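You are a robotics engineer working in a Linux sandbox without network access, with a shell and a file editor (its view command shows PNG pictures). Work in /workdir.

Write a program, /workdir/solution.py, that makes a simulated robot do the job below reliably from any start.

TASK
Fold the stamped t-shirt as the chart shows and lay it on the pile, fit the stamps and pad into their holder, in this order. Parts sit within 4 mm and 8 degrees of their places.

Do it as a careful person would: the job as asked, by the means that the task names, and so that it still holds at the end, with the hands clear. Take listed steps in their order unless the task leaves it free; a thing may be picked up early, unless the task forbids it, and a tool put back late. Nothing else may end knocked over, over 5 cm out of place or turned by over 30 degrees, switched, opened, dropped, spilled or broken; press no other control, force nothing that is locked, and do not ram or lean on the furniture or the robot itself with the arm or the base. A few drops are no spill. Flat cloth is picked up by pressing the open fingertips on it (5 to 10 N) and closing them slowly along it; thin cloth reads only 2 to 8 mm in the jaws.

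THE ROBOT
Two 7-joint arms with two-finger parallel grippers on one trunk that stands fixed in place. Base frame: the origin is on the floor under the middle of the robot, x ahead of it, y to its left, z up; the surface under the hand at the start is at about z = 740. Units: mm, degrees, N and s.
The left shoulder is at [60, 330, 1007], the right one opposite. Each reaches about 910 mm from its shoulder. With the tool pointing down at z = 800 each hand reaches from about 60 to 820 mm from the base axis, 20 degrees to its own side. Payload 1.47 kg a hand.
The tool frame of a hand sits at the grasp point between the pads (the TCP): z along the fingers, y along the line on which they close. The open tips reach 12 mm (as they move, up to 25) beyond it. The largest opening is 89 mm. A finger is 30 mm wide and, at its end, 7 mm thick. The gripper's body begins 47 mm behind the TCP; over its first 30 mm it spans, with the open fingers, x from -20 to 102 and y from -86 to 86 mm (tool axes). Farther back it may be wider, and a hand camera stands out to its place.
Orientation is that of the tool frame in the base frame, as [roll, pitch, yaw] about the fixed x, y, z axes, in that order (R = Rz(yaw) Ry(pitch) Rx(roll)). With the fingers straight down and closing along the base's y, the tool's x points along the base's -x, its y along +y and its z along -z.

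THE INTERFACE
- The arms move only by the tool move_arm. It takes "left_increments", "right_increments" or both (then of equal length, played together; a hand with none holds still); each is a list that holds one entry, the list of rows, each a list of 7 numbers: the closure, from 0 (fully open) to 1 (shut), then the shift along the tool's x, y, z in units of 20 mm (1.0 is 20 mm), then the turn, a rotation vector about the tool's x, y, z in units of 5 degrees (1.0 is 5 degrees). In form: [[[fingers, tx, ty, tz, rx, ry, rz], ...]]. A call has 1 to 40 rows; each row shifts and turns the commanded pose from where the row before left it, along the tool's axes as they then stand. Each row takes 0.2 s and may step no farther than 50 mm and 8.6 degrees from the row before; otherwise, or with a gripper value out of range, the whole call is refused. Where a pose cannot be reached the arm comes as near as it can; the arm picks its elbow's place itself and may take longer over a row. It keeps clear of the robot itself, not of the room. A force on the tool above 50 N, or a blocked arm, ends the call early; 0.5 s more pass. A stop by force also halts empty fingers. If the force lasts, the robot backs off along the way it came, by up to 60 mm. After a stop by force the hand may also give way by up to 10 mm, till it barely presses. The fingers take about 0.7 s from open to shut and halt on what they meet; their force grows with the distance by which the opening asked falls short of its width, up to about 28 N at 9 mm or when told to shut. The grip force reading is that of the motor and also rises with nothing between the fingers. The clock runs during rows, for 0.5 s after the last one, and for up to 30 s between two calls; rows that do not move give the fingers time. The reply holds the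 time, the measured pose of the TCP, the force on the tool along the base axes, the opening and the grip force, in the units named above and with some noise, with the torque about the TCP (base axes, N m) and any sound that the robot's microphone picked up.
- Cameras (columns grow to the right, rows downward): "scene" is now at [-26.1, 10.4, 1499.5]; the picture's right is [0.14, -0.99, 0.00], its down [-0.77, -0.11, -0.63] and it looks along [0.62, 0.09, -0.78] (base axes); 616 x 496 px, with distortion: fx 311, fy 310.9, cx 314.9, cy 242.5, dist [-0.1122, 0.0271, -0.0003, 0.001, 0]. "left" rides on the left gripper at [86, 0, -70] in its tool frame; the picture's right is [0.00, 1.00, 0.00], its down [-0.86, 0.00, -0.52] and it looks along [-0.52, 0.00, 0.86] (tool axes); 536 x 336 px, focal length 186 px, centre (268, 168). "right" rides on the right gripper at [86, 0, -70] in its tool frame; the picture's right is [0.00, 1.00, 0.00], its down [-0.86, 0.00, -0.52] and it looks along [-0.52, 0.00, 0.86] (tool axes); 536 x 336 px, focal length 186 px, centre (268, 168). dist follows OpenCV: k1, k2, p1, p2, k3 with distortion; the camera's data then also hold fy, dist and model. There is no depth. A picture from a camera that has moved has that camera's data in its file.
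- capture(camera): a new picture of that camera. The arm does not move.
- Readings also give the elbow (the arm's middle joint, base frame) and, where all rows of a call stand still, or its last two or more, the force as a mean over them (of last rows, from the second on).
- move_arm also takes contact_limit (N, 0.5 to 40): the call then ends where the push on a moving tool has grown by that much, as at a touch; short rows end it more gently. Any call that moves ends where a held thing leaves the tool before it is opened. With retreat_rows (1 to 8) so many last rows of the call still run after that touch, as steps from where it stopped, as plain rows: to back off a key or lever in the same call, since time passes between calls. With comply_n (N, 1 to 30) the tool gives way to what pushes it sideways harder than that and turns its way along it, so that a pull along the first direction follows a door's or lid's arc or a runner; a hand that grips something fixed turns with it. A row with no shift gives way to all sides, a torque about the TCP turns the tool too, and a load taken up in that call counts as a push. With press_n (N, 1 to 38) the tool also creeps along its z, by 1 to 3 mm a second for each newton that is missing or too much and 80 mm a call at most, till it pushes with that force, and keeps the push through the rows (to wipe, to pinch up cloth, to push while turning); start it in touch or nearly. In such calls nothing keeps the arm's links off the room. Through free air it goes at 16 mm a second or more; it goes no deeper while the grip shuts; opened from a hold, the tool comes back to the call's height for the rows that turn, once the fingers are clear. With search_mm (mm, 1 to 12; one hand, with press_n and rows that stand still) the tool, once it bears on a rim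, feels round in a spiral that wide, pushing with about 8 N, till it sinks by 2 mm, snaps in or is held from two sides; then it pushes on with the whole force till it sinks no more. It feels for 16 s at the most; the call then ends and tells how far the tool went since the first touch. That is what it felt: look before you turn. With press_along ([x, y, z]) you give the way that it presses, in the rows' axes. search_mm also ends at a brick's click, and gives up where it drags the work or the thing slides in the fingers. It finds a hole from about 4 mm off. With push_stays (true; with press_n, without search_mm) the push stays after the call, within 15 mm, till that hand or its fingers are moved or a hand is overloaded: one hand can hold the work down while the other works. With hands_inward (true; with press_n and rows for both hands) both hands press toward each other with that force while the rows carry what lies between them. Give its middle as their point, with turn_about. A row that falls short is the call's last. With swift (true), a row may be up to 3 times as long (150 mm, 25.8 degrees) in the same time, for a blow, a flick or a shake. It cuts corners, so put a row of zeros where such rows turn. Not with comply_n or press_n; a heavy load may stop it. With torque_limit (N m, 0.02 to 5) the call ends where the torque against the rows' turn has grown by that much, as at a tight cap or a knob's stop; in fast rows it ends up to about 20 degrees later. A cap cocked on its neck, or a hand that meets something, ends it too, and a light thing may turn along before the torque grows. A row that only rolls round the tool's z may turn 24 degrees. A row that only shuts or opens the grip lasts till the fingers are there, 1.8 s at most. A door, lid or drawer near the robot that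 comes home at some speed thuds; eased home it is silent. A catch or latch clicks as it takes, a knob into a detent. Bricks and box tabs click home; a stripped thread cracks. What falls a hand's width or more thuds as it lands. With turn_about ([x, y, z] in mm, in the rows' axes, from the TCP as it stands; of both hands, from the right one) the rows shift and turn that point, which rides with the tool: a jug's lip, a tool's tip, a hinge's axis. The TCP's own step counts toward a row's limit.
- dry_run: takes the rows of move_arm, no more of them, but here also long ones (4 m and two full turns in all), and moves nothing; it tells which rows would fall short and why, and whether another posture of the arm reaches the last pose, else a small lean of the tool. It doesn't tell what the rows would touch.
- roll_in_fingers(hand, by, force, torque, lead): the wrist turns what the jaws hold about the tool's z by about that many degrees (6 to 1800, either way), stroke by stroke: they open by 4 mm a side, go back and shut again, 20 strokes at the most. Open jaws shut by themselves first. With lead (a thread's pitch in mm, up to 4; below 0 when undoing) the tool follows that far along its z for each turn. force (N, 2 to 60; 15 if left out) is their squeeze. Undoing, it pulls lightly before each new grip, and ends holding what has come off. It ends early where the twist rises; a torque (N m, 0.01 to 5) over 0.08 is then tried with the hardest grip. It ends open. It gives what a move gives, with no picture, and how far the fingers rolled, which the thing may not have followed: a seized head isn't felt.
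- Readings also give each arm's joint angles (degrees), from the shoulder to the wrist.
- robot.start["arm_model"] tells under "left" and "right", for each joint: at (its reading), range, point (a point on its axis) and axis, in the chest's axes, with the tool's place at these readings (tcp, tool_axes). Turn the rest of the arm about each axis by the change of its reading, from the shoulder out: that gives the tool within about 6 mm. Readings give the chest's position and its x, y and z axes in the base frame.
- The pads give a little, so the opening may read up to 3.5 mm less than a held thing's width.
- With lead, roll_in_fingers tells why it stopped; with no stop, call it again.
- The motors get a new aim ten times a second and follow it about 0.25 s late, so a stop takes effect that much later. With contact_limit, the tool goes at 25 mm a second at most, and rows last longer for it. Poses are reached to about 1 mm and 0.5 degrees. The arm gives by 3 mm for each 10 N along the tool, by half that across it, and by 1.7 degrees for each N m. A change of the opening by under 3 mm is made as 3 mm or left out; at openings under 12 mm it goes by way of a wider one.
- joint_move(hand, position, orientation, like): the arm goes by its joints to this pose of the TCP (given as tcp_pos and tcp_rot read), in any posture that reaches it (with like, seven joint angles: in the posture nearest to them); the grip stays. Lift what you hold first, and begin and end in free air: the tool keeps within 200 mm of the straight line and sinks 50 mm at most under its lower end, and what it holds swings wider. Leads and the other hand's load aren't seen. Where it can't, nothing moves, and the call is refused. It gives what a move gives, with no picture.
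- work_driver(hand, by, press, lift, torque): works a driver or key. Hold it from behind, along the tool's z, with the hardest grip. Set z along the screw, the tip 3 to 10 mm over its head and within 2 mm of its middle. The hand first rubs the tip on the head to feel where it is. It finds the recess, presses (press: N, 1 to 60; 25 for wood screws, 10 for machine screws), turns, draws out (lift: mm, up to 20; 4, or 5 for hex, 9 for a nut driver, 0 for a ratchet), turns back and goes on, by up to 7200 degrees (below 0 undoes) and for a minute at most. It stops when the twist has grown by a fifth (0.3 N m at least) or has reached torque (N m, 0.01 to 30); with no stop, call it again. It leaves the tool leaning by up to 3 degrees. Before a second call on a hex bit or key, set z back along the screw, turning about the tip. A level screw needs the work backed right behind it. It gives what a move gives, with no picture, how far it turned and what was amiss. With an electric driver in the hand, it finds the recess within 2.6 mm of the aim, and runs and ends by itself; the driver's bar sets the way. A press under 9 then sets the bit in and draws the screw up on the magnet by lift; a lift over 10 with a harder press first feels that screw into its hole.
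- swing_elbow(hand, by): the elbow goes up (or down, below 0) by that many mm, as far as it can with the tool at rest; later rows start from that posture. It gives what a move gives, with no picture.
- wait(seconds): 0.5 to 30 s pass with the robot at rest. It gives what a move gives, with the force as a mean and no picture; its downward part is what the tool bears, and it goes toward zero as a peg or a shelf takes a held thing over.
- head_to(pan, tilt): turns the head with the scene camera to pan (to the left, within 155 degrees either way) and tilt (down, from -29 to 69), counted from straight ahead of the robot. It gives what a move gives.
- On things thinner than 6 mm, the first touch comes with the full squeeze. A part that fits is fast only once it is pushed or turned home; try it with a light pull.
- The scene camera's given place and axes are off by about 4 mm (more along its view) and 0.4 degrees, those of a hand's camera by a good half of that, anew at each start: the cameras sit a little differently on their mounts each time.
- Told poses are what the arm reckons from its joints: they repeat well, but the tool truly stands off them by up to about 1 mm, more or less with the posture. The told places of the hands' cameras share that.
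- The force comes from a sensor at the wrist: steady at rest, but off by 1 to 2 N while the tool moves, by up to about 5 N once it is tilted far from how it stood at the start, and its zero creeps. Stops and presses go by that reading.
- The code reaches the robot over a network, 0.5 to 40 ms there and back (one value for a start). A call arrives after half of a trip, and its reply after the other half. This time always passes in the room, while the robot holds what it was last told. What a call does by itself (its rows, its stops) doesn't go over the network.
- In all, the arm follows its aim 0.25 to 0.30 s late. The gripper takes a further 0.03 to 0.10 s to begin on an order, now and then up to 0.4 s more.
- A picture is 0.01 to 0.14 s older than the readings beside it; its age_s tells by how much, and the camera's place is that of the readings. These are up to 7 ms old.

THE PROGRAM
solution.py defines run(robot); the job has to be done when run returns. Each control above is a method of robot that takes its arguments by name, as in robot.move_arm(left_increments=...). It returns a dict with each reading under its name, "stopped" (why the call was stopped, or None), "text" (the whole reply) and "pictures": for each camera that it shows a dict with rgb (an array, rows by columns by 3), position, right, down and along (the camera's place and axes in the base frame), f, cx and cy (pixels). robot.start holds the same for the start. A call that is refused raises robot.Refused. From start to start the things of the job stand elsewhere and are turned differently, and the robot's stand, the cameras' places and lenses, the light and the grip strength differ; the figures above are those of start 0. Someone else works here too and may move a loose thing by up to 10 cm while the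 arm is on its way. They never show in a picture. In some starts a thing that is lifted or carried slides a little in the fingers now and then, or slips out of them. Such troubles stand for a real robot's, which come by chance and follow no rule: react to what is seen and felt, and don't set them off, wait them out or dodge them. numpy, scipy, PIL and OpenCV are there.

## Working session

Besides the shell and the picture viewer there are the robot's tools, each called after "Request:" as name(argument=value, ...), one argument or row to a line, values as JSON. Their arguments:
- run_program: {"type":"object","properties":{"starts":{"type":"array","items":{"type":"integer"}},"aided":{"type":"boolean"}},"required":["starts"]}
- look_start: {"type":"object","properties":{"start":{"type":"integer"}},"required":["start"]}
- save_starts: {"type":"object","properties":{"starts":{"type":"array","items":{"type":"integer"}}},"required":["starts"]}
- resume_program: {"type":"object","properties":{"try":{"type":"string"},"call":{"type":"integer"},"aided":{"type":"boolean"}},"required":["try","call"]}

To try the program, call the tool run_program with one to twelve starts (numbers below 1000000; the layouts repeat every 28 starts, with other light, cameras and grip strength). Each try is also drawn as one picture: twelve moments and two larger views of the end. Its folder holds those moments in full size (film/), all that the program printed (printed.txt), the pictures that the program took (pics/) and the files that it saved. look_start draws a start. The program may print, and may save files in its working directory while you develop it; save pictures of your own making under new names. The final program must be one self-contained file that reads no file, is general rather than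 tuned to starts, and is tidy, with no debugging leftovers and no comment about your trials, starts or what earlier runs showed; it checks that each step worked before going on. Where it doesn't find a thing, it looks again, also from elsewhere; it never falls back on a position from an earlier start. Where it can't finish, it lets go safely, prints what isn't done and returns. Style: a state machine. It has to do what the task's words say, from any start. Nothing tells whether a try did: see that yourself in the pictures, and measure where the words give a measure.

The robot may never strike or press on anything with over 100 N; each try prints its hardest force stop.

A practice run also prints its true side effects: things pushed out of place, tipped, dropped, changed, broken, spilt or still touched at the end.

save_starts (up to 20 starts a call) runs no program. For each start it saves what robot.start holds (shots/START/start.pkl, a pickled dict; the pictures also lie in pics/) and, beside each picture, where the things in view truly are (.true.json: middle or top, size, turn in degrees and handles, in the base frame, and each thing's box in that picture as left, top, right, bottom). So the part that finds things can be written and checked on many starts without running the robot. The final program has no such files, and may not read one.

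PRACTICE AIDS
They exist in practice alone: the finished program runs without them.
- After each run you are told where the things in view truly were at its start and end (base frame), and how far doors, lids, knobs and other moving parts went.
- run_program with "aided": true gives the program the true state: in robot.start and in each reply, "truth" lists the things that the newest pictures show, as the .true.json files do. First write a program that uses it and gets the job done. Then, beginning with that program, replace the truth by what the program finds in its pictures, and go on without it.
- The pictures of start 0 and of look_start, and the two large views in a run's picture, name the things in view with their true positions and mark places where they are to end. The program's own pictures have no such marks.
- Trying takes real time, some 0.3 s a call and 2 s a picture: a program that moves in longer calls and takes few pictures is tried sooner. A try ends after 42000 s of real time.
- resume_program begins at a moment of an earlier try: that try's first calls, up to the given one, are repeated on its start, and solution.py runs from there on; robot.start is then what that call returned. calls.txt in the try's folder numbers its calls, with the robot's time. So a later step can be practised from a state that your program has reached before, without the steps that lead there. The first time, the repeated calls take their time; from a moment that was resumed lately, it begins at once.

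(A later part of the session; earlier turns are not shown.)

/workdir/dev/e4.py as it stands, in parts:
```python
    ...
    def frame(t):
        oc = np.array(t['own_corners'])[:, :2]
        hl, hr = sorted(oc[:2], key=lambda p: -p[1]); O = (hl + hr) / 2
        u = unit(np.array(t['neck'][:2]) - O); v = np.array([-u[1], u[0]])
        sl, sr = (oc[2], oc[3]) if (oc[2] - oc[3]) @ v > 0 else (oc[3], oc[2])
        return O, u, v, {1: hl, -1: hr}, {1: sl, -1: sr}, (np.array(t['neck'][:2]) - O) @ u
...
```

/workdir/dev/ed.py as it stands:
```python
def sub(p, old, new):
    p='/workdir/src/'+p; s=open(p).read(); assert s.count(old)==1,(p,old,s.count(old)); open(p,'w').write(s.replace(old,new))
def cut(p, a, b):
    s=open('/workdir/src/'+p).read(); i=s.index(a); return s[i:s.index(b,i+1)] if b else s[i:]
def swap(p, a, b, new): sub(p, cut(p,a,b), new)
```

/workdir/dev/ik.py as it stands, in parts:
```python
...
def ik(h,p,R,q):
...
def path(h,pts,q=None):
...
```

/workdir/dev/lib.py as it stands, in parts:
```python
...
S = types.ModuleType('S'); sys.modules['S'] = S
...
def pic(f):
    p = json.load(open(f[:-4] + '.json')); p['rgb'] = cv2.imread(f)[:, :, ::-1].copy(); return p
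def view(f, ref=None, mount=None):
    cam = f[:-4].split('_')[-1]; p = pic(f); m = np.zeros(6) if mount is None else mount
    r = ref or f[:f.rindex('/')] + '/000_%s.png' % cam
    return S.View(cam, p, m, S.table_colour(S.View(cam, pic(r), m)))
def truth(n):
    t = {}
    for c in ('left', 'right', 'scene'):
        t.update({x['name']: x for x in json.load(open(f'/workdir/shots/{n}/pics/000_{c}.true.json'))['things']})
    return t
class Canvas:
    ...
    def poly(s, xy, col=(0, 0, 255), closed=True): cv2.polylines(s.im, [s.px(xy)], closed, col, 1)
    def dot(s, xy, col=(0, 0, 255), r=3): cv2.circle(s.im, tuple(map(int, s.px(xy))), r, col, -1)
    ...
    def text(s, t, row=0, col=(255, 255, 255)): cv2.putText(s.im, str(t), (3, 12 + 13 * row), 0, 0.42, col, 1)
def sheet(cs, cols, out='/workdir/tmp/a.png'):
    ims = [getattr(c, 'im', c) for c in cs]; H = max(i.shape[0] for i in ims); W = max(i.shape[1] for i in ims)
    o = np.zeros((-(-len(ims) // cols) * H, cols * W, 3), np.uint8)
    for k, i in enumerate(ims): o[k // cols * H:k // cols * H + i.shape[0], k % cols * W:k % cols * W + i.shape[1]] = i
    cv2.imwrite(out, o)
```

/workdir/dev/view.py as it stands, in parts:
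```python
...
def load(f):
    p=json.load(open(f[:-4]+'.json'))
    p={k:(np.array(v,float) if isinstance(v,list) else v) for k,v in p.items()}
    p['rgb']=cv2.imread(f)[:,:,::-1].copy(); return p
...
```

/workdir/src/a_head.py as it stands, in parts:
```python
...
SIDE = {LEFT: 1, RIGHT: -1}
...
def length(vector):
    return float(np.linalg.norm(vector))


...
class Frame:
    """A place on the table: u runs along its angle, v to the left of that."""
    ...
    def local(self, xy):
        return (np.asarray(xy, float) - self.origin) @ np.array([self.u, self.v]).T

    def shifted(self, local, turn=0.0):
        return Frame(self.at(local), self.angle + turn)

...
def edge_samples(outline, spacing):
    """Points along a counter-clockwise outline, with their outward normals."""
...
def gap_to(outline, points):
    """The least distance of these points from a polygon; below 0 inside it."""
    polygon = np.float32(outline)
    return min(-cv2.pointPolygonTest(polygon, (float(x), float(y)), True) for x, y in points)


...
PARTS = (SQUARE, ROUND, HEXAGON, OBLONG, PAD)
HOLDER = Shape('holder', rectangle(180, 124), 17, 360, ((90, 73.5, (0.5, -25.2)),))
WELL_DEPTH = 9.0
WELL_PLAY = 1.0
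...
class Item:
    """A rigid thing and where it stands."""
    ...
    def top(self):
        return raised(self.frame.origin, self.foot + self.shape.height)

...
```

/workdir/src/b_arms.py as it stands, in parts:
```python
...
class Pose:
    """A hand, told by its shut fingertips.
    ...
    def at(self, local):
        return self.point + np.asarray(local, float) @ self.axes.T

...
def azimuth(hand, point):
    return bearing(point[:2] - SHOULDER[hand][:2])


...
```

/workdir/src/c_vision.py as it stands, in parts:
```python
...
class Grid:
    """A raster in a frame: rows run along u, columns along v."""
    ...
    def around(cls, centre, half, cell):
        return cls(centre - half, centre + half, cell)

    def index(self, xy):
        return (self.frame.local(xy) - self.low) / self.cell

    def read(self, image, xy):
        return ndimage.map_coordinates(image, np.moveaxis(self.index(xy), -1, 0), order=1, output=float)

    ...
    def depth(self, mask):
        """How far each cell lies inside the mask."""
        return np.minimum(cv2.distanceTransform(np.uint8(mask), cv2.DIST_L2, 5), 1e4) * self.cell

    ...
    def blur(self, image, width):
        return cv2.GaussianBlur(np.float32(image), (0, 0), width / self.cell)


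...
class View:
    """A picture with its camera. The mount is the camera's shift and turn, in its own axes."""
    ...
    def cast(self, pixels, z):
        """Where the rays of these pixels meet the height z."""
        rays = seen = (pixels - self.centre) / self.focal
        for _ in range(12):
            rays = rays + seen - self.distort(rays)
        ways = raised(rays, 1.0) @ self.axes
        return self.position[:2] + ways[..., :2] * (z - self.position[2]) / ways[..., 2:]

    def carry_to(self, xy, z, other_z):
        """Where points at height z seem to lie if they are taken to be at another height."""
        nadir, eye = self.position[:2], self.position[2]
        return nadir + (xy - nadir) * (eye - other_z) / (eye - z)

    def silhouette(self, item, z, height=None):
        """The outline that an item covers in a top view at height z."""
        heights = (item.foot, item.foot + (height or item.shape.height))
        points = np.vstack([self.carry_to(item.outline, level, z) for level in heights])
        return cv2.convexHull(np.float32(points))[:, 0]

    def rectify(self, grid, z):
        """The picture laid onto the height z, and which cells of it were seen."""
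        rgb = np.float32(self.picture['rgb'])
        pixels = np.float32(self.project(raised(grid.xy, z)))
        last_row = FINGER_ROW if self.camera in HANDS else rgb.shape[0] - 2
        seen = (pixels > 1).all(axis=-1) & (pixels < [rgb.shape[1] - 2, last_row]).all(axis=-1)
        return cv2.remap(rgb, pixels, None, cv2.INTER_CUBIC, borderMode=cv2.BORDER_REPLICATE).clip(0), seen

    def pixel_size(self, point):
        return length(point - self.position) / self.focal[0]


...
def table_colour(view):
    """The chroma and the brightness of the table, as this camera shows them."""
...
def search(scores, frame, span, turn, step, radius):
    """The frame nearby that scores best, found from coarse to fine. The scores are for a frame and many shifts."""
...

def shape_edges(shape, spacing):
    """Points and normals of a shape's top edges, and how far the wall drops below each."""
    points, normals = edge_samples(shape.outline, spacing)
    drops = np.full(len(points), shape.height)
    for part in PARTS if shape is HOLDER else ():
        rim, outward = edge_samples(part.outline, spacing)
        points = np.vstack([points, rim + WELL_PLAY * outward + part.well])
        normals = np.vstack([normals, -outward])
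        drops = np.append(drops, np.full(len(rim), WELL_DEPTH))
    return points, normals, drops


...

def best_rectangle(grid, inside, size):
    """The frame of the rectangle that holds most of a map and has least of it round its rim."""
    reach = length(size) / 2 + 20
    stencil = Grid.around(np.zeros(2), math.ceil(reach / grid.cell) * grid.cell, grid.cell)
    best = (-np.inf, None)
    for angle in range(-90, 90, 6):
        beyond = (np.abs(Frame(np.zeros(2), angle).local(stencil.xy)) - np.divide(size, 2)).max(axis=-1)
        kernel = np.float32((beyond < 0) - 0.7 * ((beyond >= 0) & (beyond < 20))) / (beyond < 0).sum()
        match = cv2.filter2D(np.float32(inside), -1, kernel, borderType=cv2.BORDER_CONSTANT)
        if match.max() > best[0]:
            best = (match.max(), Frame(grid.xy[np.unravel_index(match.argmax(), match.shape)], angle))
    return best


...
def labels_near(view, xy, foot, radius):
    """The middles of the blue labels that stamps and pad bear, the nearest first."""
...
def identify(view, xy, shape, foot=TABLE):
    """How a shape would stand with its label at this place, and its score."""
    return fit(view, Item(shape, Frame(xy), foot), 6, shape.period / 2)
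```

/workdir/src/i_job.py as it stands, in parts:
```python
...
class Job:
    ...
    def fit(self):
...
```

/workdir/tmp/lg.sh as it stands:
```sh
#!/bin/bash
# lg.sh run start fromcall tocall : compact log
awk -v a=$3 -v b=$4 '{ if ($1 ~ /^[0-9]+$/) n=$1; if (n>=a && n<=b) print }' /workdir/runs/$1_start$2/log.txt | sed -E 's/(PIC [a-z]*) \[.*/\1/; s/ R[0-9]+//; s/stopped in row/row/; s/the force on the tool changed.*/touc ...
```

View /workdir/tmp/a.png

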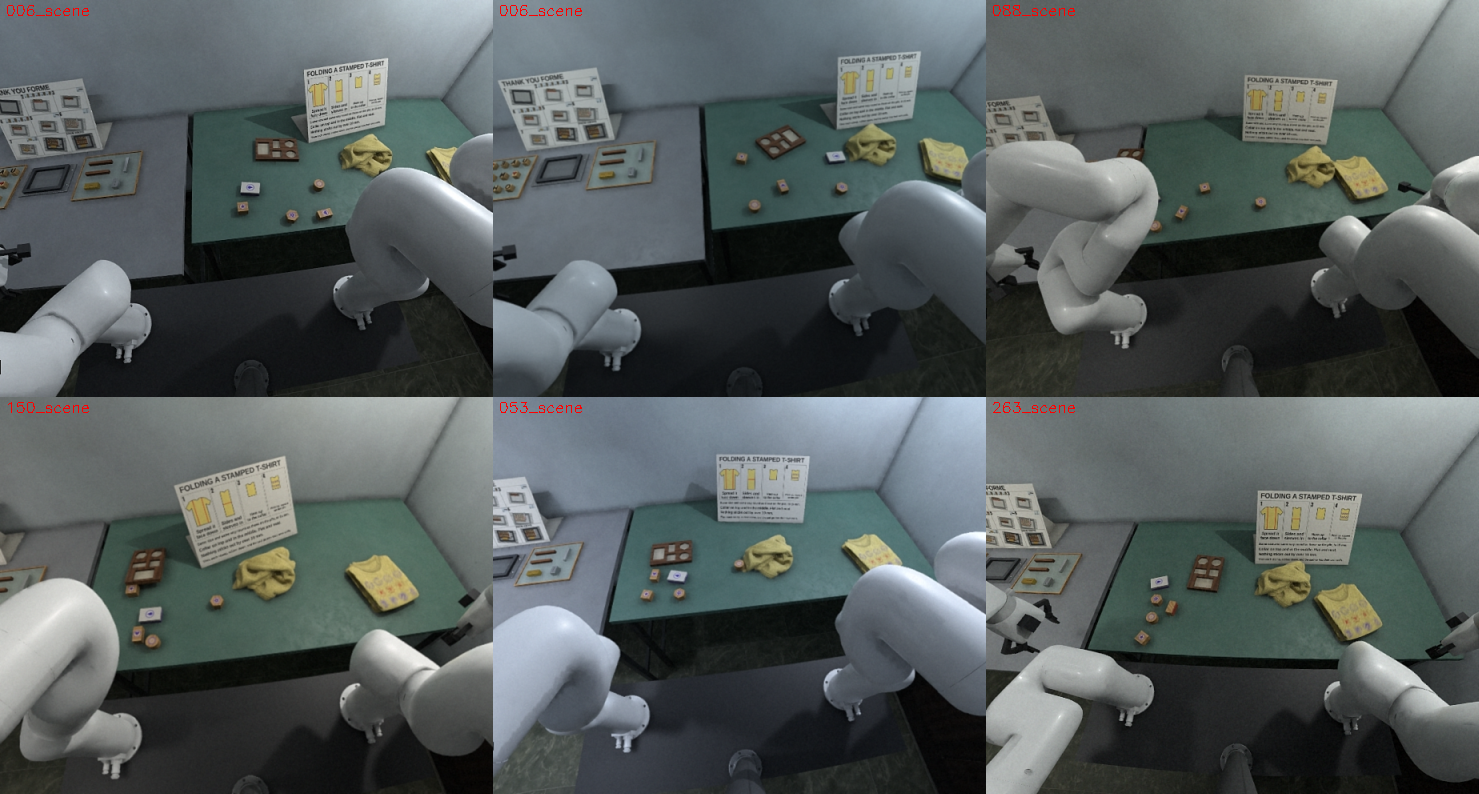

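```bash
cd /workdir; cat dev/ik.py; python3 - <<'EOF'
import sys; sys.path.insert(0,'dev')
from lib import *
import ik
st=pickle.load(open('shots/0/start.pkl','rb'))
for h in ('left','right'):
    print(h,[(j['at'],j['range'],np.round(j['axis'],2).tolist(),np.round(j['point']).tolist()) for j in st['arm_model'][h]['joints']] if 'joints' in st['arm_model'][h] else st['arm_model'][h])
    for y,z in ((590,880),(680,880),(740,880),(600,1000)):
        p=np.array([170,y*S.SIDE[h],z]); az=S.azimuth(h,p); P=S.Pose(p,az+180)
        q,a,b=ik.ik(h,P.tcp,P.axes,np.array([-abs(az),-20,0,120,0,70,0.])); print(y,z,q.round(),round(a),round(b))
EOF
```

```text
import numpy as np, pickle
from scipy.spatial.transform import Rotation as Rot
M = pickle.load(open('/workdir/shots/0/start.pkl','rb'))['arm_model']
def fk(h,q):
    m=M[h]; R=np.eye(3); t=np.zeros(3); J=[]; 
    for a,p,q0,qi in zip(m['axis'],m['point'],m['at'],q):
        a=np.array(a)/np.linalg.norm(a); p=np.array(p)+[0,0,1007]
        J.append((R@a,R@p+t))
        Ri=Rot.from_rotvec(a*np.radians(qi-q0)).as_matrix()
        t=R@(p-Ri@p)+t; R=R@Ri
    P=R@(np.array(m['tcp'])+[0,0,1007])+t
    return P,R@np.array(m['tool_axes']).T,J
def ik(h,p,R,q):
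    q=np.array(q,float); lo,hi=np.array(M[h]['range']).T
    for i in range(60):
        P,Q,J=fk(h,q)
        e=np.r_[(p-P)/300,Rot.from_matrix(R@Q.T).as_rotvec()]
        if np.linalg.norm(e)<1e-3: break
        A=np.array([np.r_[np.cross(a,P-o)/300,a] for a,o in J]).T
        dq=np.degrees(A.T@np.linalg.solve(A@A.T+1e-3*np.eye(6),e))
        dq*=min(1,8/abs(dq).max())
        q=np.clip(q+dq,lo,hi)
    return q,np.linalg.norm(p-P),np.degrees(np.linalg.norm(e[3:]))
def path(h,pts,q=None):
    q=np.array(M[h]['at']) if q is None else q
    P,Q,_=fk(h,q)
    for p,R in pts:
        p=np.array(p,float); w=Rot.from_matrix(Q.T@R).as_rotvec(); worst=0
        for s in np.linspace(0,1,15)[1:]:
            q,a,b=ik(h,P+(p-P)*s,Q@Rot.from_rotvec(w*s).as_matrix(),q); worst=max(worst,a)
        P,Q=p,R
        J=fk(h,q)[2]
        print(h,p,'err %.1f %.1f worst %.1f'%(a,b,worst),q.round(),'elbow',J[3][1].round(),'wrist',J[5][1].round())
    return q
left {'at': [34.61, -14.93, -23.04, 122.1, -6.06, 71.86, -165.77], 'range': [[-175.0, 175.0], [-116.0, 118.0], [-175.0, 175.0], [-3.0, 181.0], [-175.0, 175.0], [-95.0, 178.0], [-175.0, 175.0]], 'point': [[60.0, 330.0, 0.0], [60.0, 330.0, 0.0], [-2.1, 372.9, 283.1], [47.9, 363.3, 295.6], [388.7, 285.7, 261.7], [388.7, 285.7, 261.7], [462.3, 267.0, 164.6]], 'axis': [[0.0, 0.0, -1.0], [0.568, 0.823, 0.0], [0.2121, -0.1464, -0.9662], [0.2114, 0.9722, -0.1009], [-0.921, 0.2327, 0.3125], [0.2448, 0.9696, -0.0006], [0.0013, 0.0002, 1.0]], 'slides': [False, False, False, False, False, False, False], 'tcp': [462.1, 267.0, 14.8], 'tool_axes': [[-1.0, -0.001, 0.0013], [-0.001, 1.0, -0.0002], [-0.0013, -0.0002, -1.0]]}
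590 880 [-67. -34.  -0. 158.  -0.  56.  -0.] 0 0
680 880 [-73. -15.  -0. 144.   0.  51.  -0.] 0 0
740 880 [-75.  -4.  -0. 132.   0.  52.  -0.] 0 0
600 1000 [-68. -37.  -0. 140.   0.  77.  -0.] 0 0
right {'at': [36.37, -10.08, 3.02, 106.0, 0.52, 84.1, -140.69], 'range': [[-175.0, 175.0], [-116.0, 118.0], [-175.0, 175.0], [-3.0, 181.0], [-175.0, 175.0], [-95.0, 178.0], [-175.0, 175.0]], 'point': [[60.0, -330.0, 0.0], [60.0, -330.0, 0.0], [18.7, -360.4, 288.5], [58.6, -327.6, 297.7], [328.0, -106.2, 339.3], [328.0, -106.2, 339.3], [386.8, -58.1, 242.3]], 'axis': [[0.0, 0.0, 1.0], [-0.593, 0.8052, 0.0], [-0.141, -0.1038, 0.9846], [-0.634, 0.7733, -0.0092], [0.7698, 0.6299, -0.1033], [-0.6333, 0.7739, -0.0002], [-0.0003, -0.0004, -1.0]], 'slides': [False, False, False, False, False, False, False], 'tcp': [386.7, -58.2, 92.5], 'tool_axes': [[-1.0, 0.0003, 0.0003], [0.0003, 1.0, -0.0004], [-0.0003, -0.0004, -1.0]]}
590 880 [-67. -34.  -0. 158.  -0.  56.  -0.] 0 0
680 880 [-73. -15.  -0. 144.  -0.  51.  -0.] 0 0
740 880 [-75.  -4.  -0. 132.  -0.  52.  -0.] 0 0
600 1000 [-68. -37.  -0. 140.  -0.  77.  -0.] 0 0
```

```bash
cd /workdir; tmp/lg.sh 013 59 314 324; tmp/lg.sh 013 77 120 130; tmp/lg.sh 013 60 205 215; tmp/lg.sh 013 76 280 760 | grep -E '^(==|!!|  \.\.)' | cut -c1-110 | head -60; cat > tmp/tr.py <<'EOF'
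import sys,json
run,s=sys.argv[1:3]; names=sys.argv[3].split(','); a,b=map(int,sys.argv[4:6]); last={}
for l in open(f'/workdir/runs/{run}_start{s}/truth.jsonl'):
    r=json.loads(l)
    for t in r['things']:
        if any(n in t['name'] for n in names):
            k=t['name']+(str(round(t['centre'][2]/10)) if 'folded' in t['name'] else ''); v=(t['centre'],t.get('yaw'))
            if last.get(k)!=v and a<=r['n']<=b: print(r['n'],t['name'].split()[0],*v,{k:x for k,x in t.items() if 'tilt' in k or 'up' in k})
            last[k]=v
EOF
python3 tmp/tr.py 013 76 ink,round,hexagon,oblong,holder 180 760 | head -40
```

```text
314 sight<pick_up PIC left
  .. sight ink(564.0,550.9,-16.6)
315 pick_up<carry 3 t444 l[565, 550, 791] j7:154 o88.8 F[0, 0, 0] 
316 pick_up<carry 1 t445 l[564, 550, 770] j7:156 o88.8 F[0, 0, 0] 
317 grip<pick_up 1 t446 l[564, 551, 770] j7:156 o70.0 F[0, 0, 0] 
318 pick_up<carry 3 t448 l[564, 551, 824] j7:153 o70.0 F[0, 0, 0] 
319 carry 10 t450 l[706, 278, 824] j7:113 o70.0 F[0, 0, 0] 
320 carry 3 t452 l[706, 278, 794] j7:115 o70.0 F[1, 0, 2] 
321 carry 6 t452 l[706, 278, 793] j7:115 o70.0 F[0, 0, 0] STOP row 2 (left hand): touch
322 carry 4 t470 l[708, 277, 784] j7:113 o70.0 F[0, 0, 7] 
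323 grip<carry 1 t472 l[708, 277, 784] j7:114 o78.1 F[0, 0, 1] 
324 carry 3 t473 l[706, 278, 814] j7:113 o78.1 F[0, 0, 0] 
!! TROUBLE the ink pad did not go down into its well
120 sight<pick_up PIC left
  .. sight ink(517.2,422.4,-82.1)
121 pick_up<carry 3 t175 l[518, 422, 791] j7:-65 o88.7 F[0, 0, 0] 
122 pick_up<carry 1 t177 l[517, 423, 770] j7:-63 o88.7 F[0, 0, 0] 
123 grip<pick_up 1 t178 l[517, 423, 770] j7:-63 o70.0 F[0, 0, 0] 
124 pick_up<carry 3 t180 l[517, 423, 824] j7:-69 o70.0 F[0, 0, -1] 
125 carry 8 t182 l[586, 213, 824] j7:-96 o70.0 F[0, 0, 0] 
126 carry 3 t183 l[585, 212, 792] j7:-95 o70.0 F[0, 0, 0] 
127 carry 5 t184 l[585, 212, 790] j7:-95 o70.0 F[0, 0, 1] STOP row 3 (left hand): touch
128 carry 4 t195 l[589, 214, 781] j7:-96 o70.0 F[0, 0, 0] STOP row 4 (left hand): it sank and bears again, or is held from two sides
129 grip<carry 1 t196 l[589, 214, 781] j7:-96 o77.9 F[0, 0, 0] 
130 carry 3 t197 l[589, 214, 816] j7:-98 o77.9 F[0, 0, 0] 
!! TROUBLE the ink pad did not go down into its well
205 sight<pick_up PIC right
  .. sight hexagon(348.9,-200.2,-21.8)
206 pick_up<carry 3 t312 r[350, -200, 797] j7:-170 o56.8 F[0, 0, 0] 
207 pick_up<carry 1 t314 r[349, -200, 775] j7:-167 o56.8 F[0, 0, 0] 
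208 grip<pick_up 1 t314 r[349, -200, 776] j7:-167 o38.7 F[0, 0, 0] 
209 pick_up<carry 3 t316 r[349, -200, 830] j7:-172 o38.7 F[0, 0, 0] 
210 carry 10 t318 r[700, -276, 829] j7:-162 o38.7 F[0, 0, 0] 
211 carry 3 t319 r[700, -274, 798] j7:-162 o38.7 F[0, 0, 0] 
212 carry 6 t321 r[700, -275, 787] j7:-162 o38.7 F[0, 0, 0] STOP row 5 (right hand): touch
213 carry 4 t338 r[701, -275, 787] j7:-161 o38.7 F[-2, -1, 8] 
214 grip<carry 1 t339 r[700, -276, 787] j7:-161 o46.8 F[0, -1, 0] 
215 carry 3 t340 r[698, -273, 816] j7:-161 o46.8 F[0, 0, -1] 
!! TROUBLE the hexagon stamp did not go down into its well
!! TROUBLE the ink pad is not in its well
== FIT call 298 t 379
  .. plan ('square(243.6,344.5,-30.4)', 'square(545.0,121.8,264.4)', 'right', 0.0, 0)
  .. sight square(244.8,343.5,-30.2)
== FIT call 337 t 428
  .. plan ('hexagon(402.3,329.7,-2.7)', 'hexagon(607.6,173.4,353.8)', 'left', 180.0, 0)
  .. sight hexagon(402.4,327.6,-3.3)
!! TROUBLE the hexagon stamp did not go down into its well
== FIT call 373 t 491
  .. plan ('round(324.0,328.8,8.8)', 'round(599.9,115.1,353.2)', 'left', 0.0, 0)
  .. sight round(325.1,329.8,8.8)
== FIT call 404 t 531
!! TROUBLE the round stamp is not in its well
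== FIT call 444 t 567
  .. plan ('hexagon(606.7,168.1,-4.6)', 'hexagon(608.1,176.5,354.4)', 'left', 180.0, 0)
  .. sight hexagon(606.5,170.3,-5.0)
!! TROUBLE the hexagon stamp did not go down into its well
== FIT call 477 t 625
== FIT call 498 t 650
!! TROUBLE the ink pad is not in its well
== FIT call 516 t 670
  .. plan ('round(599.3,106.7,-10.6)', 'round(605.0,113.7,294.1)', 'right', 120.0, 0)
  .. sight round(602.3,108.7,-10.6)
== FIT call 550 t 726
!! TROUBLE the round stamp is not in its well
== FIT call 568 t 748
  .. plan ('round(610.1,106.1,2.7)', 'round(611.9,114.0,293.6)', 'right', 60.0, 0)
  .. sight round(609.4,107.7,2.7)
== FIT call 600 t 805
!! TROUBLE the round stamp is not in its well
== FIT call 618 t 826
  .. plan ('oblong(494.9,146.2,-6.0)', 'oblong(565.3,178.2,353.7)', 'left', 0.0, 0)
!! TROUBLE the oblong stamp is not where it was
== FIT call 643 t 856
  .. plan ('round(611.2,107.1,27.7)', 'round(616.9,114.0,473.8)', 'left', 60.0, 0)
!! TROUBLE the round stamp is not where it was
== FIT call 668 t 886
  .. plan ('hexagon(617.8,177.1,-5.8)', 'hexagon(623.1,172.7,353.6)', 'left', 300.0, 0)
  .. sight hexagon(623.7,183.1,-5.5)
== FIT call 701 t 941
!! TROUBLE the hexagon stamp is not in its well
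== FIT call 719 t 961
  .. plan None
  .. plan ('round(618.7,167.9,-20.0)', 'round(708.0,56.0,-20.0)', 'left', 0.0, 0)
!! TROUBLE the round stamp is not where it was
== END t 992.6 real 3084
180 stamp [667.0, 146.0, 748.0] -144.0 {'tilt': 0}
220 stamp [666.0, 148.0, 748.0] -144.0 {'tilt': 0}
221 stamp [667.0, 147.0, 802.0] -144.0 {'tilt': 0}
222 stamp [551.0, 150.0, 804.0] 174.0 {'tilt': 0}
223 stamp [552.0, 151.0, 753.0] 174.0 {'tilt': 0}
224 stamp [552.0, 150.0, 749.0] 174.0 {'tilt': 0}
225 stamp [552.0, 150.0, 748.0] 174.0 {'tilt': 0}
265 fabric [488.0, 338.0, 751.0] -164.0 {'tilt': 0}
266 fabric [489.0, 339.0, 806.0] -164.0 {'tilt': 0}
267 fabric [497.0, 157.0, 806.0] 175.0 {'tilt': 0}
268 fabric [495.0, 157.0, 774.0] 175.0 {'tilt': 0}
269 fabric [496.0, 157.0, 767.0] 174.0 {'tilt': 0}
270 stamp [549.0, 150.0, 748.0] 175.0 {'tilt': 0}
270 fabric [494.0, 155.0, 759.0] 175.0 {'tilt': 0}
334 stamp [550.0, 150.0, 748.0] 175.0 {'tilt': 0}
335 stamp [548.0, 149.0, 748.0] 174.0 {'tilt': 0}
335 fabric [493.0, 154.0, 759.0] 174.0 {'tilt': 0}
364 hexagon [402.0, 329.0, 754.0] -3.0 {'tilt': 0}
365 hexagon [402.0, 327.0, 795.0] -3.0 {'tilt': 3}
366 hexagon [608.0, 174.0, 795.0] -6.0 {'tilt': 3}
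367 stamp [547.0, 149.0, 748.0] 174.0 {'tilt': 0}
367 hexagon [607.0, 172.0, 763.0] -6.0 {'tilt': 3}
367 fabric [492.0, 154.0, 759.0] 174.0 {'tilt': 0}
369 stamp [547.0, 150.0, 748.0] 174.0 {'tilt': 0}
369 hexagon [608.0, 173.0, 762.0] -6.0 {'tilt': 0}
369 fabric [492.0, 157.0, 759.0] 173.0 {'tilt': 0}
398 round [325.0, 328.0, 754.0] 166.0 {'tilt': 0}
399 round [326.0, 329.0, 810.0] 166.0 {'tilt': 1}
400 round [600.0, 114.0, 809.0] 145.0 {'tilt': 0}
401 round [600.0, 113.0, 777.0] 145.0 {'tilt': 0}
402 round [600.0, 113.0, 762.0] 145.0 {'tilt': 0}
468 stamp [546.0, 150.0, 748.0] 174.0 {'tilt': 0}
468 hexagon [607.0, 173.0, 762.0] -5.0 {'tilt': 0}
468 fabric [491.0, 156.0, 759.0] 174.0 {'tilt': 0}
469 hexagon [607.0, 174.0, 808.0] -5.0 {'tilt': 0}
470 hexagon [608.0, 179.0, 809.0] -6.0 {'tilt': 1}
471 hexagon [609.0, 180.0, 777.0] -6.0 {'tilt': 0}
472 hexagon [609.0, 179.0, 771.0] -6.0 {'tilt': 0}
473 stamp [550.0, 147.0, 748.0] 173.0 {'tilt': 0}
473 round [603.0, 110.0, 762.0] 145.0 {'tilt': 0}
```

```bash
cd /workdir; cat >> dev/lib.py <<'EOF'
import re, os
def log(run, s):
    return open(f'/workdir/runs/{run}_start{s}/log.txt').read().split('\n')
def truths(run, s):
    """call number -> {name: thing} as last seen"""
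    out, now = {}, {}
    for l in open(f'/workdir/runs/{run}_start{s}/truth.jsonl'):
        r = json.loads(l); now = dict(now)
        for t in r['things']: now[t['name'].split()[0] if 'fabric' in t['name'] else t['name']] = t
        out[r['n']] = now
    return out
def state(run, s, n):
    ks = sorted(int(re.findall(r'state_(\d+)', f)[0]) for f in glob.glob(f'/workdir/runs/{run}_start{s}/state_*.pkl'))
    k = max(k for k in ks if k <= n); return pickle.load(open(f'/workdir/runs/{run}_start{s}/state_{k}.pkl', 'rb'))[1]
def rview(run, s, n, later=False):
    f = glob.glob(f'/workdir/runs/{run}_start{s}/pics/{n + 1:03d}_*.png')[0]; cam = f[:-4].split('_')[-1]; d = state(run, s, n + 40 * later)
    return S.View(cam, pic(f), d['mounts'][cam], d['colours'][cam])
def calls(run, s, pattern):
    return [int(l.split()[0]) for l in log(run, s) if re.search(pattern, l) and l[0].isdigit()]
KEY = {'square stamp': 'square', 'round stamp': 'round', 'hexagon stamp': 'hexagon', 'oblong stamp': 'oblong', 'ink pad': 'fabric', 'holder': 'stamp holder'}
EOF
python3 - <<'EOF'
import sys; sys.path.insert(0,'dev')
from lib import *
for n in (22,122,250,298,373,444,516,618,719):
    d=state('013',76,n); print(n,len(d['sights']),{k:np.round(v,1).tolist() for k,v in d['mounts'].items() if k!='scene'})
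T=truths('013',76); cs=[]
for n in calls('013',76,'survey_wells.*PIC'):
    v=rview('013',76,n); t=T[n]; H=t['stamp holder']; h0=S.Item(S.HOLDER,S.Frame(np.array(H['centre'][:2]),H['yaw']))
    h,sc=S.fit(v,h0,14,5); out=[]
    k=Canvas(v,S.Grid.around(h0.frame.origin,110,1.0),776,1.2); k.text(n)
    labs=S.labels_near(v,h.frame.origin,748,110)
    for l in labs: k.dot(l,(0,255,0),2)
    for p in S.PARTS:
        x=t.get(KEY[p.name])
        if x and np.linalg.norm(np.array(x['centre'][:2])-h0.frame.at(p.well))<5:
            w=S.Item(p,h.frame.shifted(p.well),748); seen,s2=S.fit(v,w,6,0); k.poly(seen.outline)
            out.append(f"{p.name[:3]} {S.length(seen.top-w.top):.1f} s{s2:.2f} l{min([S.length(l-w.top[:2]) for l in labs],default=99):.0f}")
    print(n,v.camera,np.round(h.frame.origin-h0.frame.origin,1),round(sc,2),out); cs.append(k)
sheet(cs[1:16],5)
EOF
```

```text
22 0 {'left': [0.0, 0.0, 0.0, 0.0, 0.0, 0.0], 'right': [0.0, 0.0, 0.0, 0.0, 0.0, 0.0]}
122 9 {'left': [-0.4, 0.1, -0.0, 0.0, -0.0, -0.0], 'right': [0.4, 0.5, 0.4, -0.1, 0.0, 0.0]}
250 11 {'left': [-0.5, 0.2, 1.3, -0.0, -0.0, 0.0], 'right': [0.4, 0.5, 0.4, -0.1, 0.0, 0.0]}
298 13 {'left': [-0.4, 0.0, 1.4, 0.0, -0.0, 0.0], 'right': [0.4, 0.5, 0.4, -0.1, 0.0, 0.0]}
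373 15 {'left': [-0.3, -0.2, 1.5, 0.0, -0.0, 0.0], 'right': [0.4, 0.5, 0.4, -0.1, 0.0, 0.0]}
444 17 {'left': [-0.4, -0.8, 2.5, 0.1, -0.0, 0.0], 'right': [0.4, 0.5, 0.4, -0.1, 0.0, 0.0]}
516 20 {'left': [-0.4, -2.1, 6.0, 0.2, -0.0, -0.0], 'right': [0.4, 0.5, 0.4, -0.1, 0.0, 0.0]}
618 24 {'left': [-0.4, -3.0, 8.2, 0.2, -0.0, -0.1], 'right': [0.4, 0.5, 0.4, -0.1, 0.0, 0.0]}
719 28 {'left': [-0.4, -3.9, 10.3, 0.3, -0.0, -0.1], 'right': [0.4, 0.5, 0.4, -0.1, 0.0, 0.0]}
260 left [-2.4 -0.2] 0.36 []Traceback (most recent call last):
  File "<stdin>", line 7, in <module>
  File "/workdir/dev/lib.py", line 51, in rview
    f = glob.glob(f'/workdir/runs/{run}_start{s}/pics/{n + 1:03d}_*.png')[0]; cam = f[:-4].split('_')[-1]; d = state(run, s, n + 40 * later)
        ~~~~~~~~~~~~~~~~~~~~~~~~~~~~~~~~~~~~~~~~~~~~~~~~~~~~~~~~~~~~~~~~~^^^
IndexError: list index out of range
```

View /workdir/tmp/a.png

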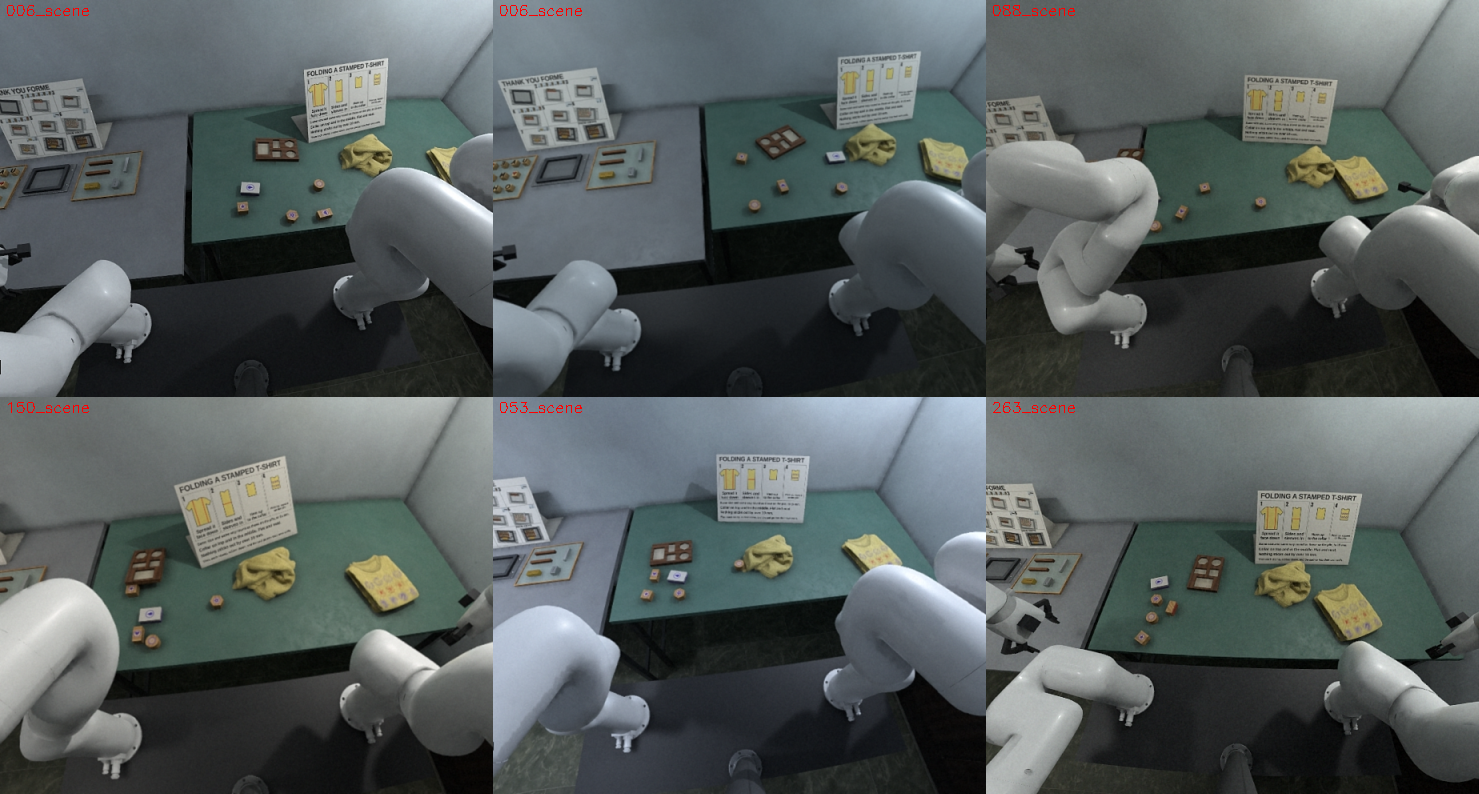

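```bash
cd /workdir; python3 - <<'EOF'
p='dev/lib.py'; s=open(p).read()
s=s.replace("""    f = glob.glob(f'/workdir/runs/{run}_start{s}/pics/{n + 1:03d}_*.png')[0]; cam""","""    f = rfile(run, s, n); cam""")
s+='''def rfile(run, s, n):
    P = sorted((p for p in glob.glob(f'/workdir/runs/{run}_start{s}/pics/*.png') if '/000_' not in p), key=lambda p: int(p.split('/')[-1].split('_')[0]))
    return P[calls(run, s, ' PIC ').index(n)]
def titem(shape, t):
    x = t.get(KEY[shape.name])
    return x and S.Item(shape, S.Frame(np.array(x['centre'][:2]), x['yaw']), x['centre'][2] - shape.height / 2 + (0.5 if shape is S.HOLDER else 0))
'''
open(p,'w').write(s)
import sys; sys.path.insert(0,'/workdir/dev')
from ed import *
swap('c_vision.py','def shape_edges(','def best_rectangle(','''def edges_of(view, item, filled, spacing):
    """The edges that a camera sees of an item, as points in its frame at the height of its top, with normals and weights.

    The wells of the holder show their rims, or else the parts that fill them.
    """
    frame, z = item.frame, item.top[2]
    prisms = [(item.shape.outline, 1, z, item.foot)]
    for part in PARTS if item.shape is HOLDER else ():
        floor = z - WELL_DEPTH
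        prisms.append((part.outline + part.well, 1, floor + part.height, z) if part in filled else
                      (part.outline + part.well, -1, z, floor))
    shadows = {part: view.silhouette(Item(part, frame.shifted(part.well), z), z, part.height - WELL_DEPTH)
               for part in filled}
    edges = []
    for owner, (outline, side, top, foot) in zip((None, *PARTS), prisms):
        points, normals = edge_samples(outline, spacing)
        rims = frame.at(points + (side < 0) * WELL_PLAY * normals)
        walls = side * ((frame.local(view.position[:2]) - points) * normals).sum(axis=1) > 0
        edges += [(*frame.local(point), *normal, weight)
                  for among, height, weight in ((slice(None), top, 1.0), (walls, foot, 0.4))
                  for point, normal in zip(view.carry_to(rims[among], height, z), normals[among])
                  if all(part is owner or gap_to(shadow, [point]) > 2 for part, shadow in shadows.items())]
    edges = np.array(edges)
    return edges[:, :2], edges[:, 2:4], edges[:, 4]


def fit(view, guess, span, turn, filled=(), least_seen=0.6):
    """Lays an item's edges onto those of the picture, near a guess. Gives the item and a score up to 1."""
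    top = guess.top
    pixel = view.pixel_size(top)
    radius = np.linalg.norm(guess.shape.outline, axis=1).max()
    grid = Grid.around(top[:2], radius + span + 40, max(pixel / 2, radius / 150))
    rgb, seen = view.rectify(grid, top[2])
    red, green, blue = np.moveaxis(grid.blur(rgb, 0.5 * pixel) / view.table_colour[2], -1, 0)
    tones = np.array([(red + green + blue) / 4, 2 * (red - green), 2 * (blue - green)])
    du, dv = np.gradient(tones * pixel / grid.blur(green + 0.3, 8 * pixel), grid.cell, axis=(1, 2))
    seen = grid.depth(seen) > 2 * pixel
    maps = [(a * b).sum(axis=0) * seen for a, b in ((du, du), (du, dv), (dv, dv))]

    def scores(frame, shifts):
        points, normals, weights = edges_of(view, replace(guess, frame=frame), filled, max(radius / 14, 3.0))
        places, (nu, nv) = frame.at(points), Frame(np.zeros(2), frame.angle).at(normals).T
        uu, uv, vv = (grid.read(image, places + shifts[:, None]) for image in maps)
        edge = np.sqrt(np.maximum(nu * nu * uu + 2 * nu * nv * uv + nv * nv * vv, 0))
        return (edge / (edge + 0.2)) @ weights / max(grid.read(seen, places) @ weights, least_seen * weights.sum())

    frame, score = search(scores, guess.frame, span, turn, max(1.6 * pixel, span / 7), radius)
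    return replace(guess, frame=frame), score


''')
EOF
cat > tmp/t8.py <<'EOF'
import sys; sys.path.insert(0,'dev')
from lib import *
cs=[]
for s in map(int,sys.argv[2].split(',')):
  run=sys.argv[1]; T=truths(run,s); d=state(run,s,60)
  for n in calls(run,s,'survey_wells.*PIC')[:int(sys.argv[3])]:
    f=rfile(run,s,n); cam=f[:-4].split('_')[-1]; v=S.View(cam,pic(f),d['mounts'][cam],d['colours'][cam]); t=T[n]; h0=titem(S.HOLDER,t)
    filled=[p for p in S.PARTS if titem(p,t) and S.length(titem(p,t).frame.origin-h0.frame.at(p.well))<5]
    t0=time.time(); h,sc=S.fit(v,h0,14,5,filled); t0=time.time()-t0; h1,sc1=S.fit(v,h0,14,5); out=[]
    k=Canvas(v,S.Grid.around(h0.frame.origin,110,1.0),776,1.2); k.text(f'{s} {n}')
    labs=S.labels_near(v,h.frame.origin,748,110)
    for l in labs: k.dot(l,(0,255,0),2)
    for p in filled:
        w=S.Item(p,h.frame.shifted(p.well),748); seen,s2=S.fit(v,w,4,0); k.poly(seen.outline)
        out.append(f"{p.name[:2]}{S.length(seen.top-w.top):.1f}/{s2:.2f}/{min([S.length(l-w.top[:2]) for l in labs],default=99):.0f}")
    print(s,n,cam[0],np.round(h.frame.origin-h0.frame.origin,1),round(sc,2),'old',np.round(h1.frame.origin-h0.frame.origin,1),round(sc1,2),f'{t0:.1f}s',*out); cs.append(k)
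sheet(cs[-10:],5)
EOF
python3 tmp/t8.py 013 76,83,71,77 7
```

```text
76 260 l [-0.7  1.1] 0.39 old [-0.7  1.1] 0.39 0.3s
76 296 l [-0.5  0.6] 0.39 old [-0.8  1.3] 0.43 0.4s in2.8/0.56/4
76 324 l [-0.3  1.1] 0.39 old [-0.7  1.8] 0.42 0.4s in3.0/0.55/4
76 359 l [-1.5  0.9] 0.41 old [-1.   1.4] 0.42 0.4s sq1.5/0.63/1 in3.5/0.57/4
76 393 l [-0.7  1.2] 0.41 old [-1.1  2.1] 0.4 0.4s sq1.2/0.63/1 he1.4/0.53/1 in2.6/0.56/4
76 442 l [-1.1  0.6] 0.41 old [-0.1  2.8] 0.4 0.4s sq1.2/0.62/1 ro2.9/0.57/3 he1.7/0.54/1 in2.3/0.55/3
76 460 l [-2.4  1.5] 0.42 old [0.1 3.4] 0.4 0.4s sq2.0/0.63/1 ro1.2/0.57/0 he0.3/0.55/1 in4.0/0.56/5
83 153 r [-0.1 -1.6] 0.46 old [-0.1 -1.6] 0.46 0.3s
83 168 r [-0.2 -2.5] 0.48 old [-0.2 -2.4] 0.47 0.3s ob0.6/0.64/1
83 181 r [-0.5 -1.9] 0.47 old [-0.3 -1.9] 0.44 0.3s he0.4/0.57/1 ob0.6/0.63/1
83 196 r [-0.7 -1.1] 0.5 old [-0.6 -1. ] 0.44 0.4s sq0.9/0.61/1 he0.5/0.57/1 ob0.7/0.65/1
83 212 r [-0.6 -3. ] 0.49 old [-0.8 -2.2] 0.42 0.4s sq0.5/0.61/2 he0.4/0.57/1 ob0.5/0.65/1 in1.3/0.58/2
83 227 r [-0.8 -2.3] 0.53 old [-1.  -1.1] 0.41 0.4s sq0.6/0.62/0 ro0.8/0.55/1 he0.5/0.57/1 ob0.3/0.66/1 in1.0/0.59/2
71 132 l [-0.6  0.2] 0.45 old [-0.6  0.2] 0.45 0.3s
71 145 l [-1.1  0.3] 0.47 old [-0.9  0.2] 0.46 0.3s ob1.0/0.63/1
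71 158 l [-0.8 -0.3] 0.48 old [-0.8 -0.4] 0.44 0.3s ob0.8/0.56/2 in0.6/0.63/0
71 171 l [-1.1  0. ] 0.5 old [-0.8 -0.3] 0.4 0.3s ro0.4/0.52/1 ob0.9/0.63/1 in0.4/0.57/1
71 186 l [-0.8 -0.3] 0.52 old [ 0.1 -0.3] 0.41 0.3s sq0.9/0.59/1 ro0.4/0.53/1 ob1.0/0.65/2 in1.1/0.58/2
71 199 l [-0.4  0.2] 0.52 old [ 0.4 -0.4] 0.39 0.4s sq1.4/0.64/1 ro0.2/0.57/0 he0.5/0.54/0 ob1.1/0.58/1 in1.2/0.53/3
77 105 l [ 0.5 -0.9] 0.42 old [ 0.5 -0.9] 0.42 0.3s
77 118 l [-0.3 -1.1] 0.42 old [ 0. -1.] 0.4 0.3s ob1.0/0.53/2
77 148 l [ 0.2 -0.3] 0.46 old [0.4 0.5] 0.42 0.3s ob1.2/0.57/1 in0.9/0.57/3
77 161 l [-0.2 -0.6] 0.47 old [0.5 0.3] 0.41 0.4s ro1.7/0.54/1 ob1.3/0.62/1 in1.1/0.57/2
77 174 l [-0.4 -0.3] 0.48 old [0.1 0.6] 0.4 0.4s ro1.5/0.55/1 he1.4/0.59/2 ob1.3/0.63/1 in1.1/0.57/3
77 179 l [-0.1 -0.8] 0.48 old [-0.3  0.1] 0.4 0.4s ro1.7/0.55/1 he1.6/0.57/2 ob1.4/0.61/1 in0.7/0.62/1
77 192 l [ 0.  -0.3] 0.51 old [0.  0.7] 0.41 0.4s sq0.7/0.56/1 ro0.8/0.58/1 he1.1/0.66/1 ob1.4/0.60/1 in1.3/0.58/4
```

```bash
cd /workdir; cat > tmp/t9.py <<'EOF'
import sys; sys.path.insert(0,'dev')
from lib import *
M={}; tt=[]
for s in (59,60,63,68,70,71,76,77,80,83):
  T=truths('013',s); d=state('013',s,60); k=0
  for n in calls('013',s,'survey_parts.*PIC')[:40:3]:
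    f=rfile('013',s,n); cam=f[:-4].split('_')[-1]
    if cam=='scene': continue
    v=S.View(cam,pic(f),d['mounts'][cam],d['colours'][cam]); t=T[n]; c=v.cast(np.array([268,115.]),766)
    for l in S.labels_near(v,c,740,110):
        who=[p for p in S.PARTS if titem(p,t) and S.length(titem(p,t).frame.origin-l)<15]
        if who and titem(who[0],t).foot>743: continue
        t0=time.time(); sc=[S.identify(v,l,p)[1] for p in S.PARTS]; tt.append(time.time()-t0)
        M.setdefault(who[0].name if who else 'none',[]).append(sc)
for k,v in M.items():
    v=np.array(v); names=[p.name for p in S.PARTS]
    if k in names:
        i=names.index(k); m=v[:,i]-np.delete(v,i,1).max(1); print(k,len(v),'own',np.sort(v[:,i])[:4].round(2),'margin',np.sort(m)[:6].round(2),'mean',v.mean(0).round(2))
    else: print(k,len(v),np.sort(v.max(1))[::-1][:8].round(2))
print(np.mean(tt))
EOF
python3 tmp/t9.py
```

```text
ink pad 24 own [0.39 0.4  0.42 0.43] margin [-0.04  0.04  0.16  0.16  0.16  0.17] mean [0.28 0.24 0.26 0.26 0.48]
square stamp 24 own [0.46 0.46 0.46 0.47] margin [0.1  0.1  0.11 0.11 0.12 0.12] mean [0.53 0.38 0.38 0.36 0.21]
oblong stamp 21 own [0.44 0.44 0.45 0.46] margin [0.03 0.04 0.07 0.08 0.08 0.09] mean [0.38 0.37 0.35 0.51 0.25]
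round stamp 19 own [0.44 0.45 0.46 0.48] margin [0.03 0.03 0.03 0.04 0.04 0.04] mean [0.36 0.54 0.48 0.32 0.19]
hexagon stamp 25 own [0.42 0.45 0.45 0.45] margin [0.01 0.02 0.02 0.02 0.03 0.03] mean [0.37 0.48 0.52 0.33 0.21]
none 8 [0.38 0.34 0.29 0.29 0.27 0.23 0.22 0.22]
0.591807859988252
```

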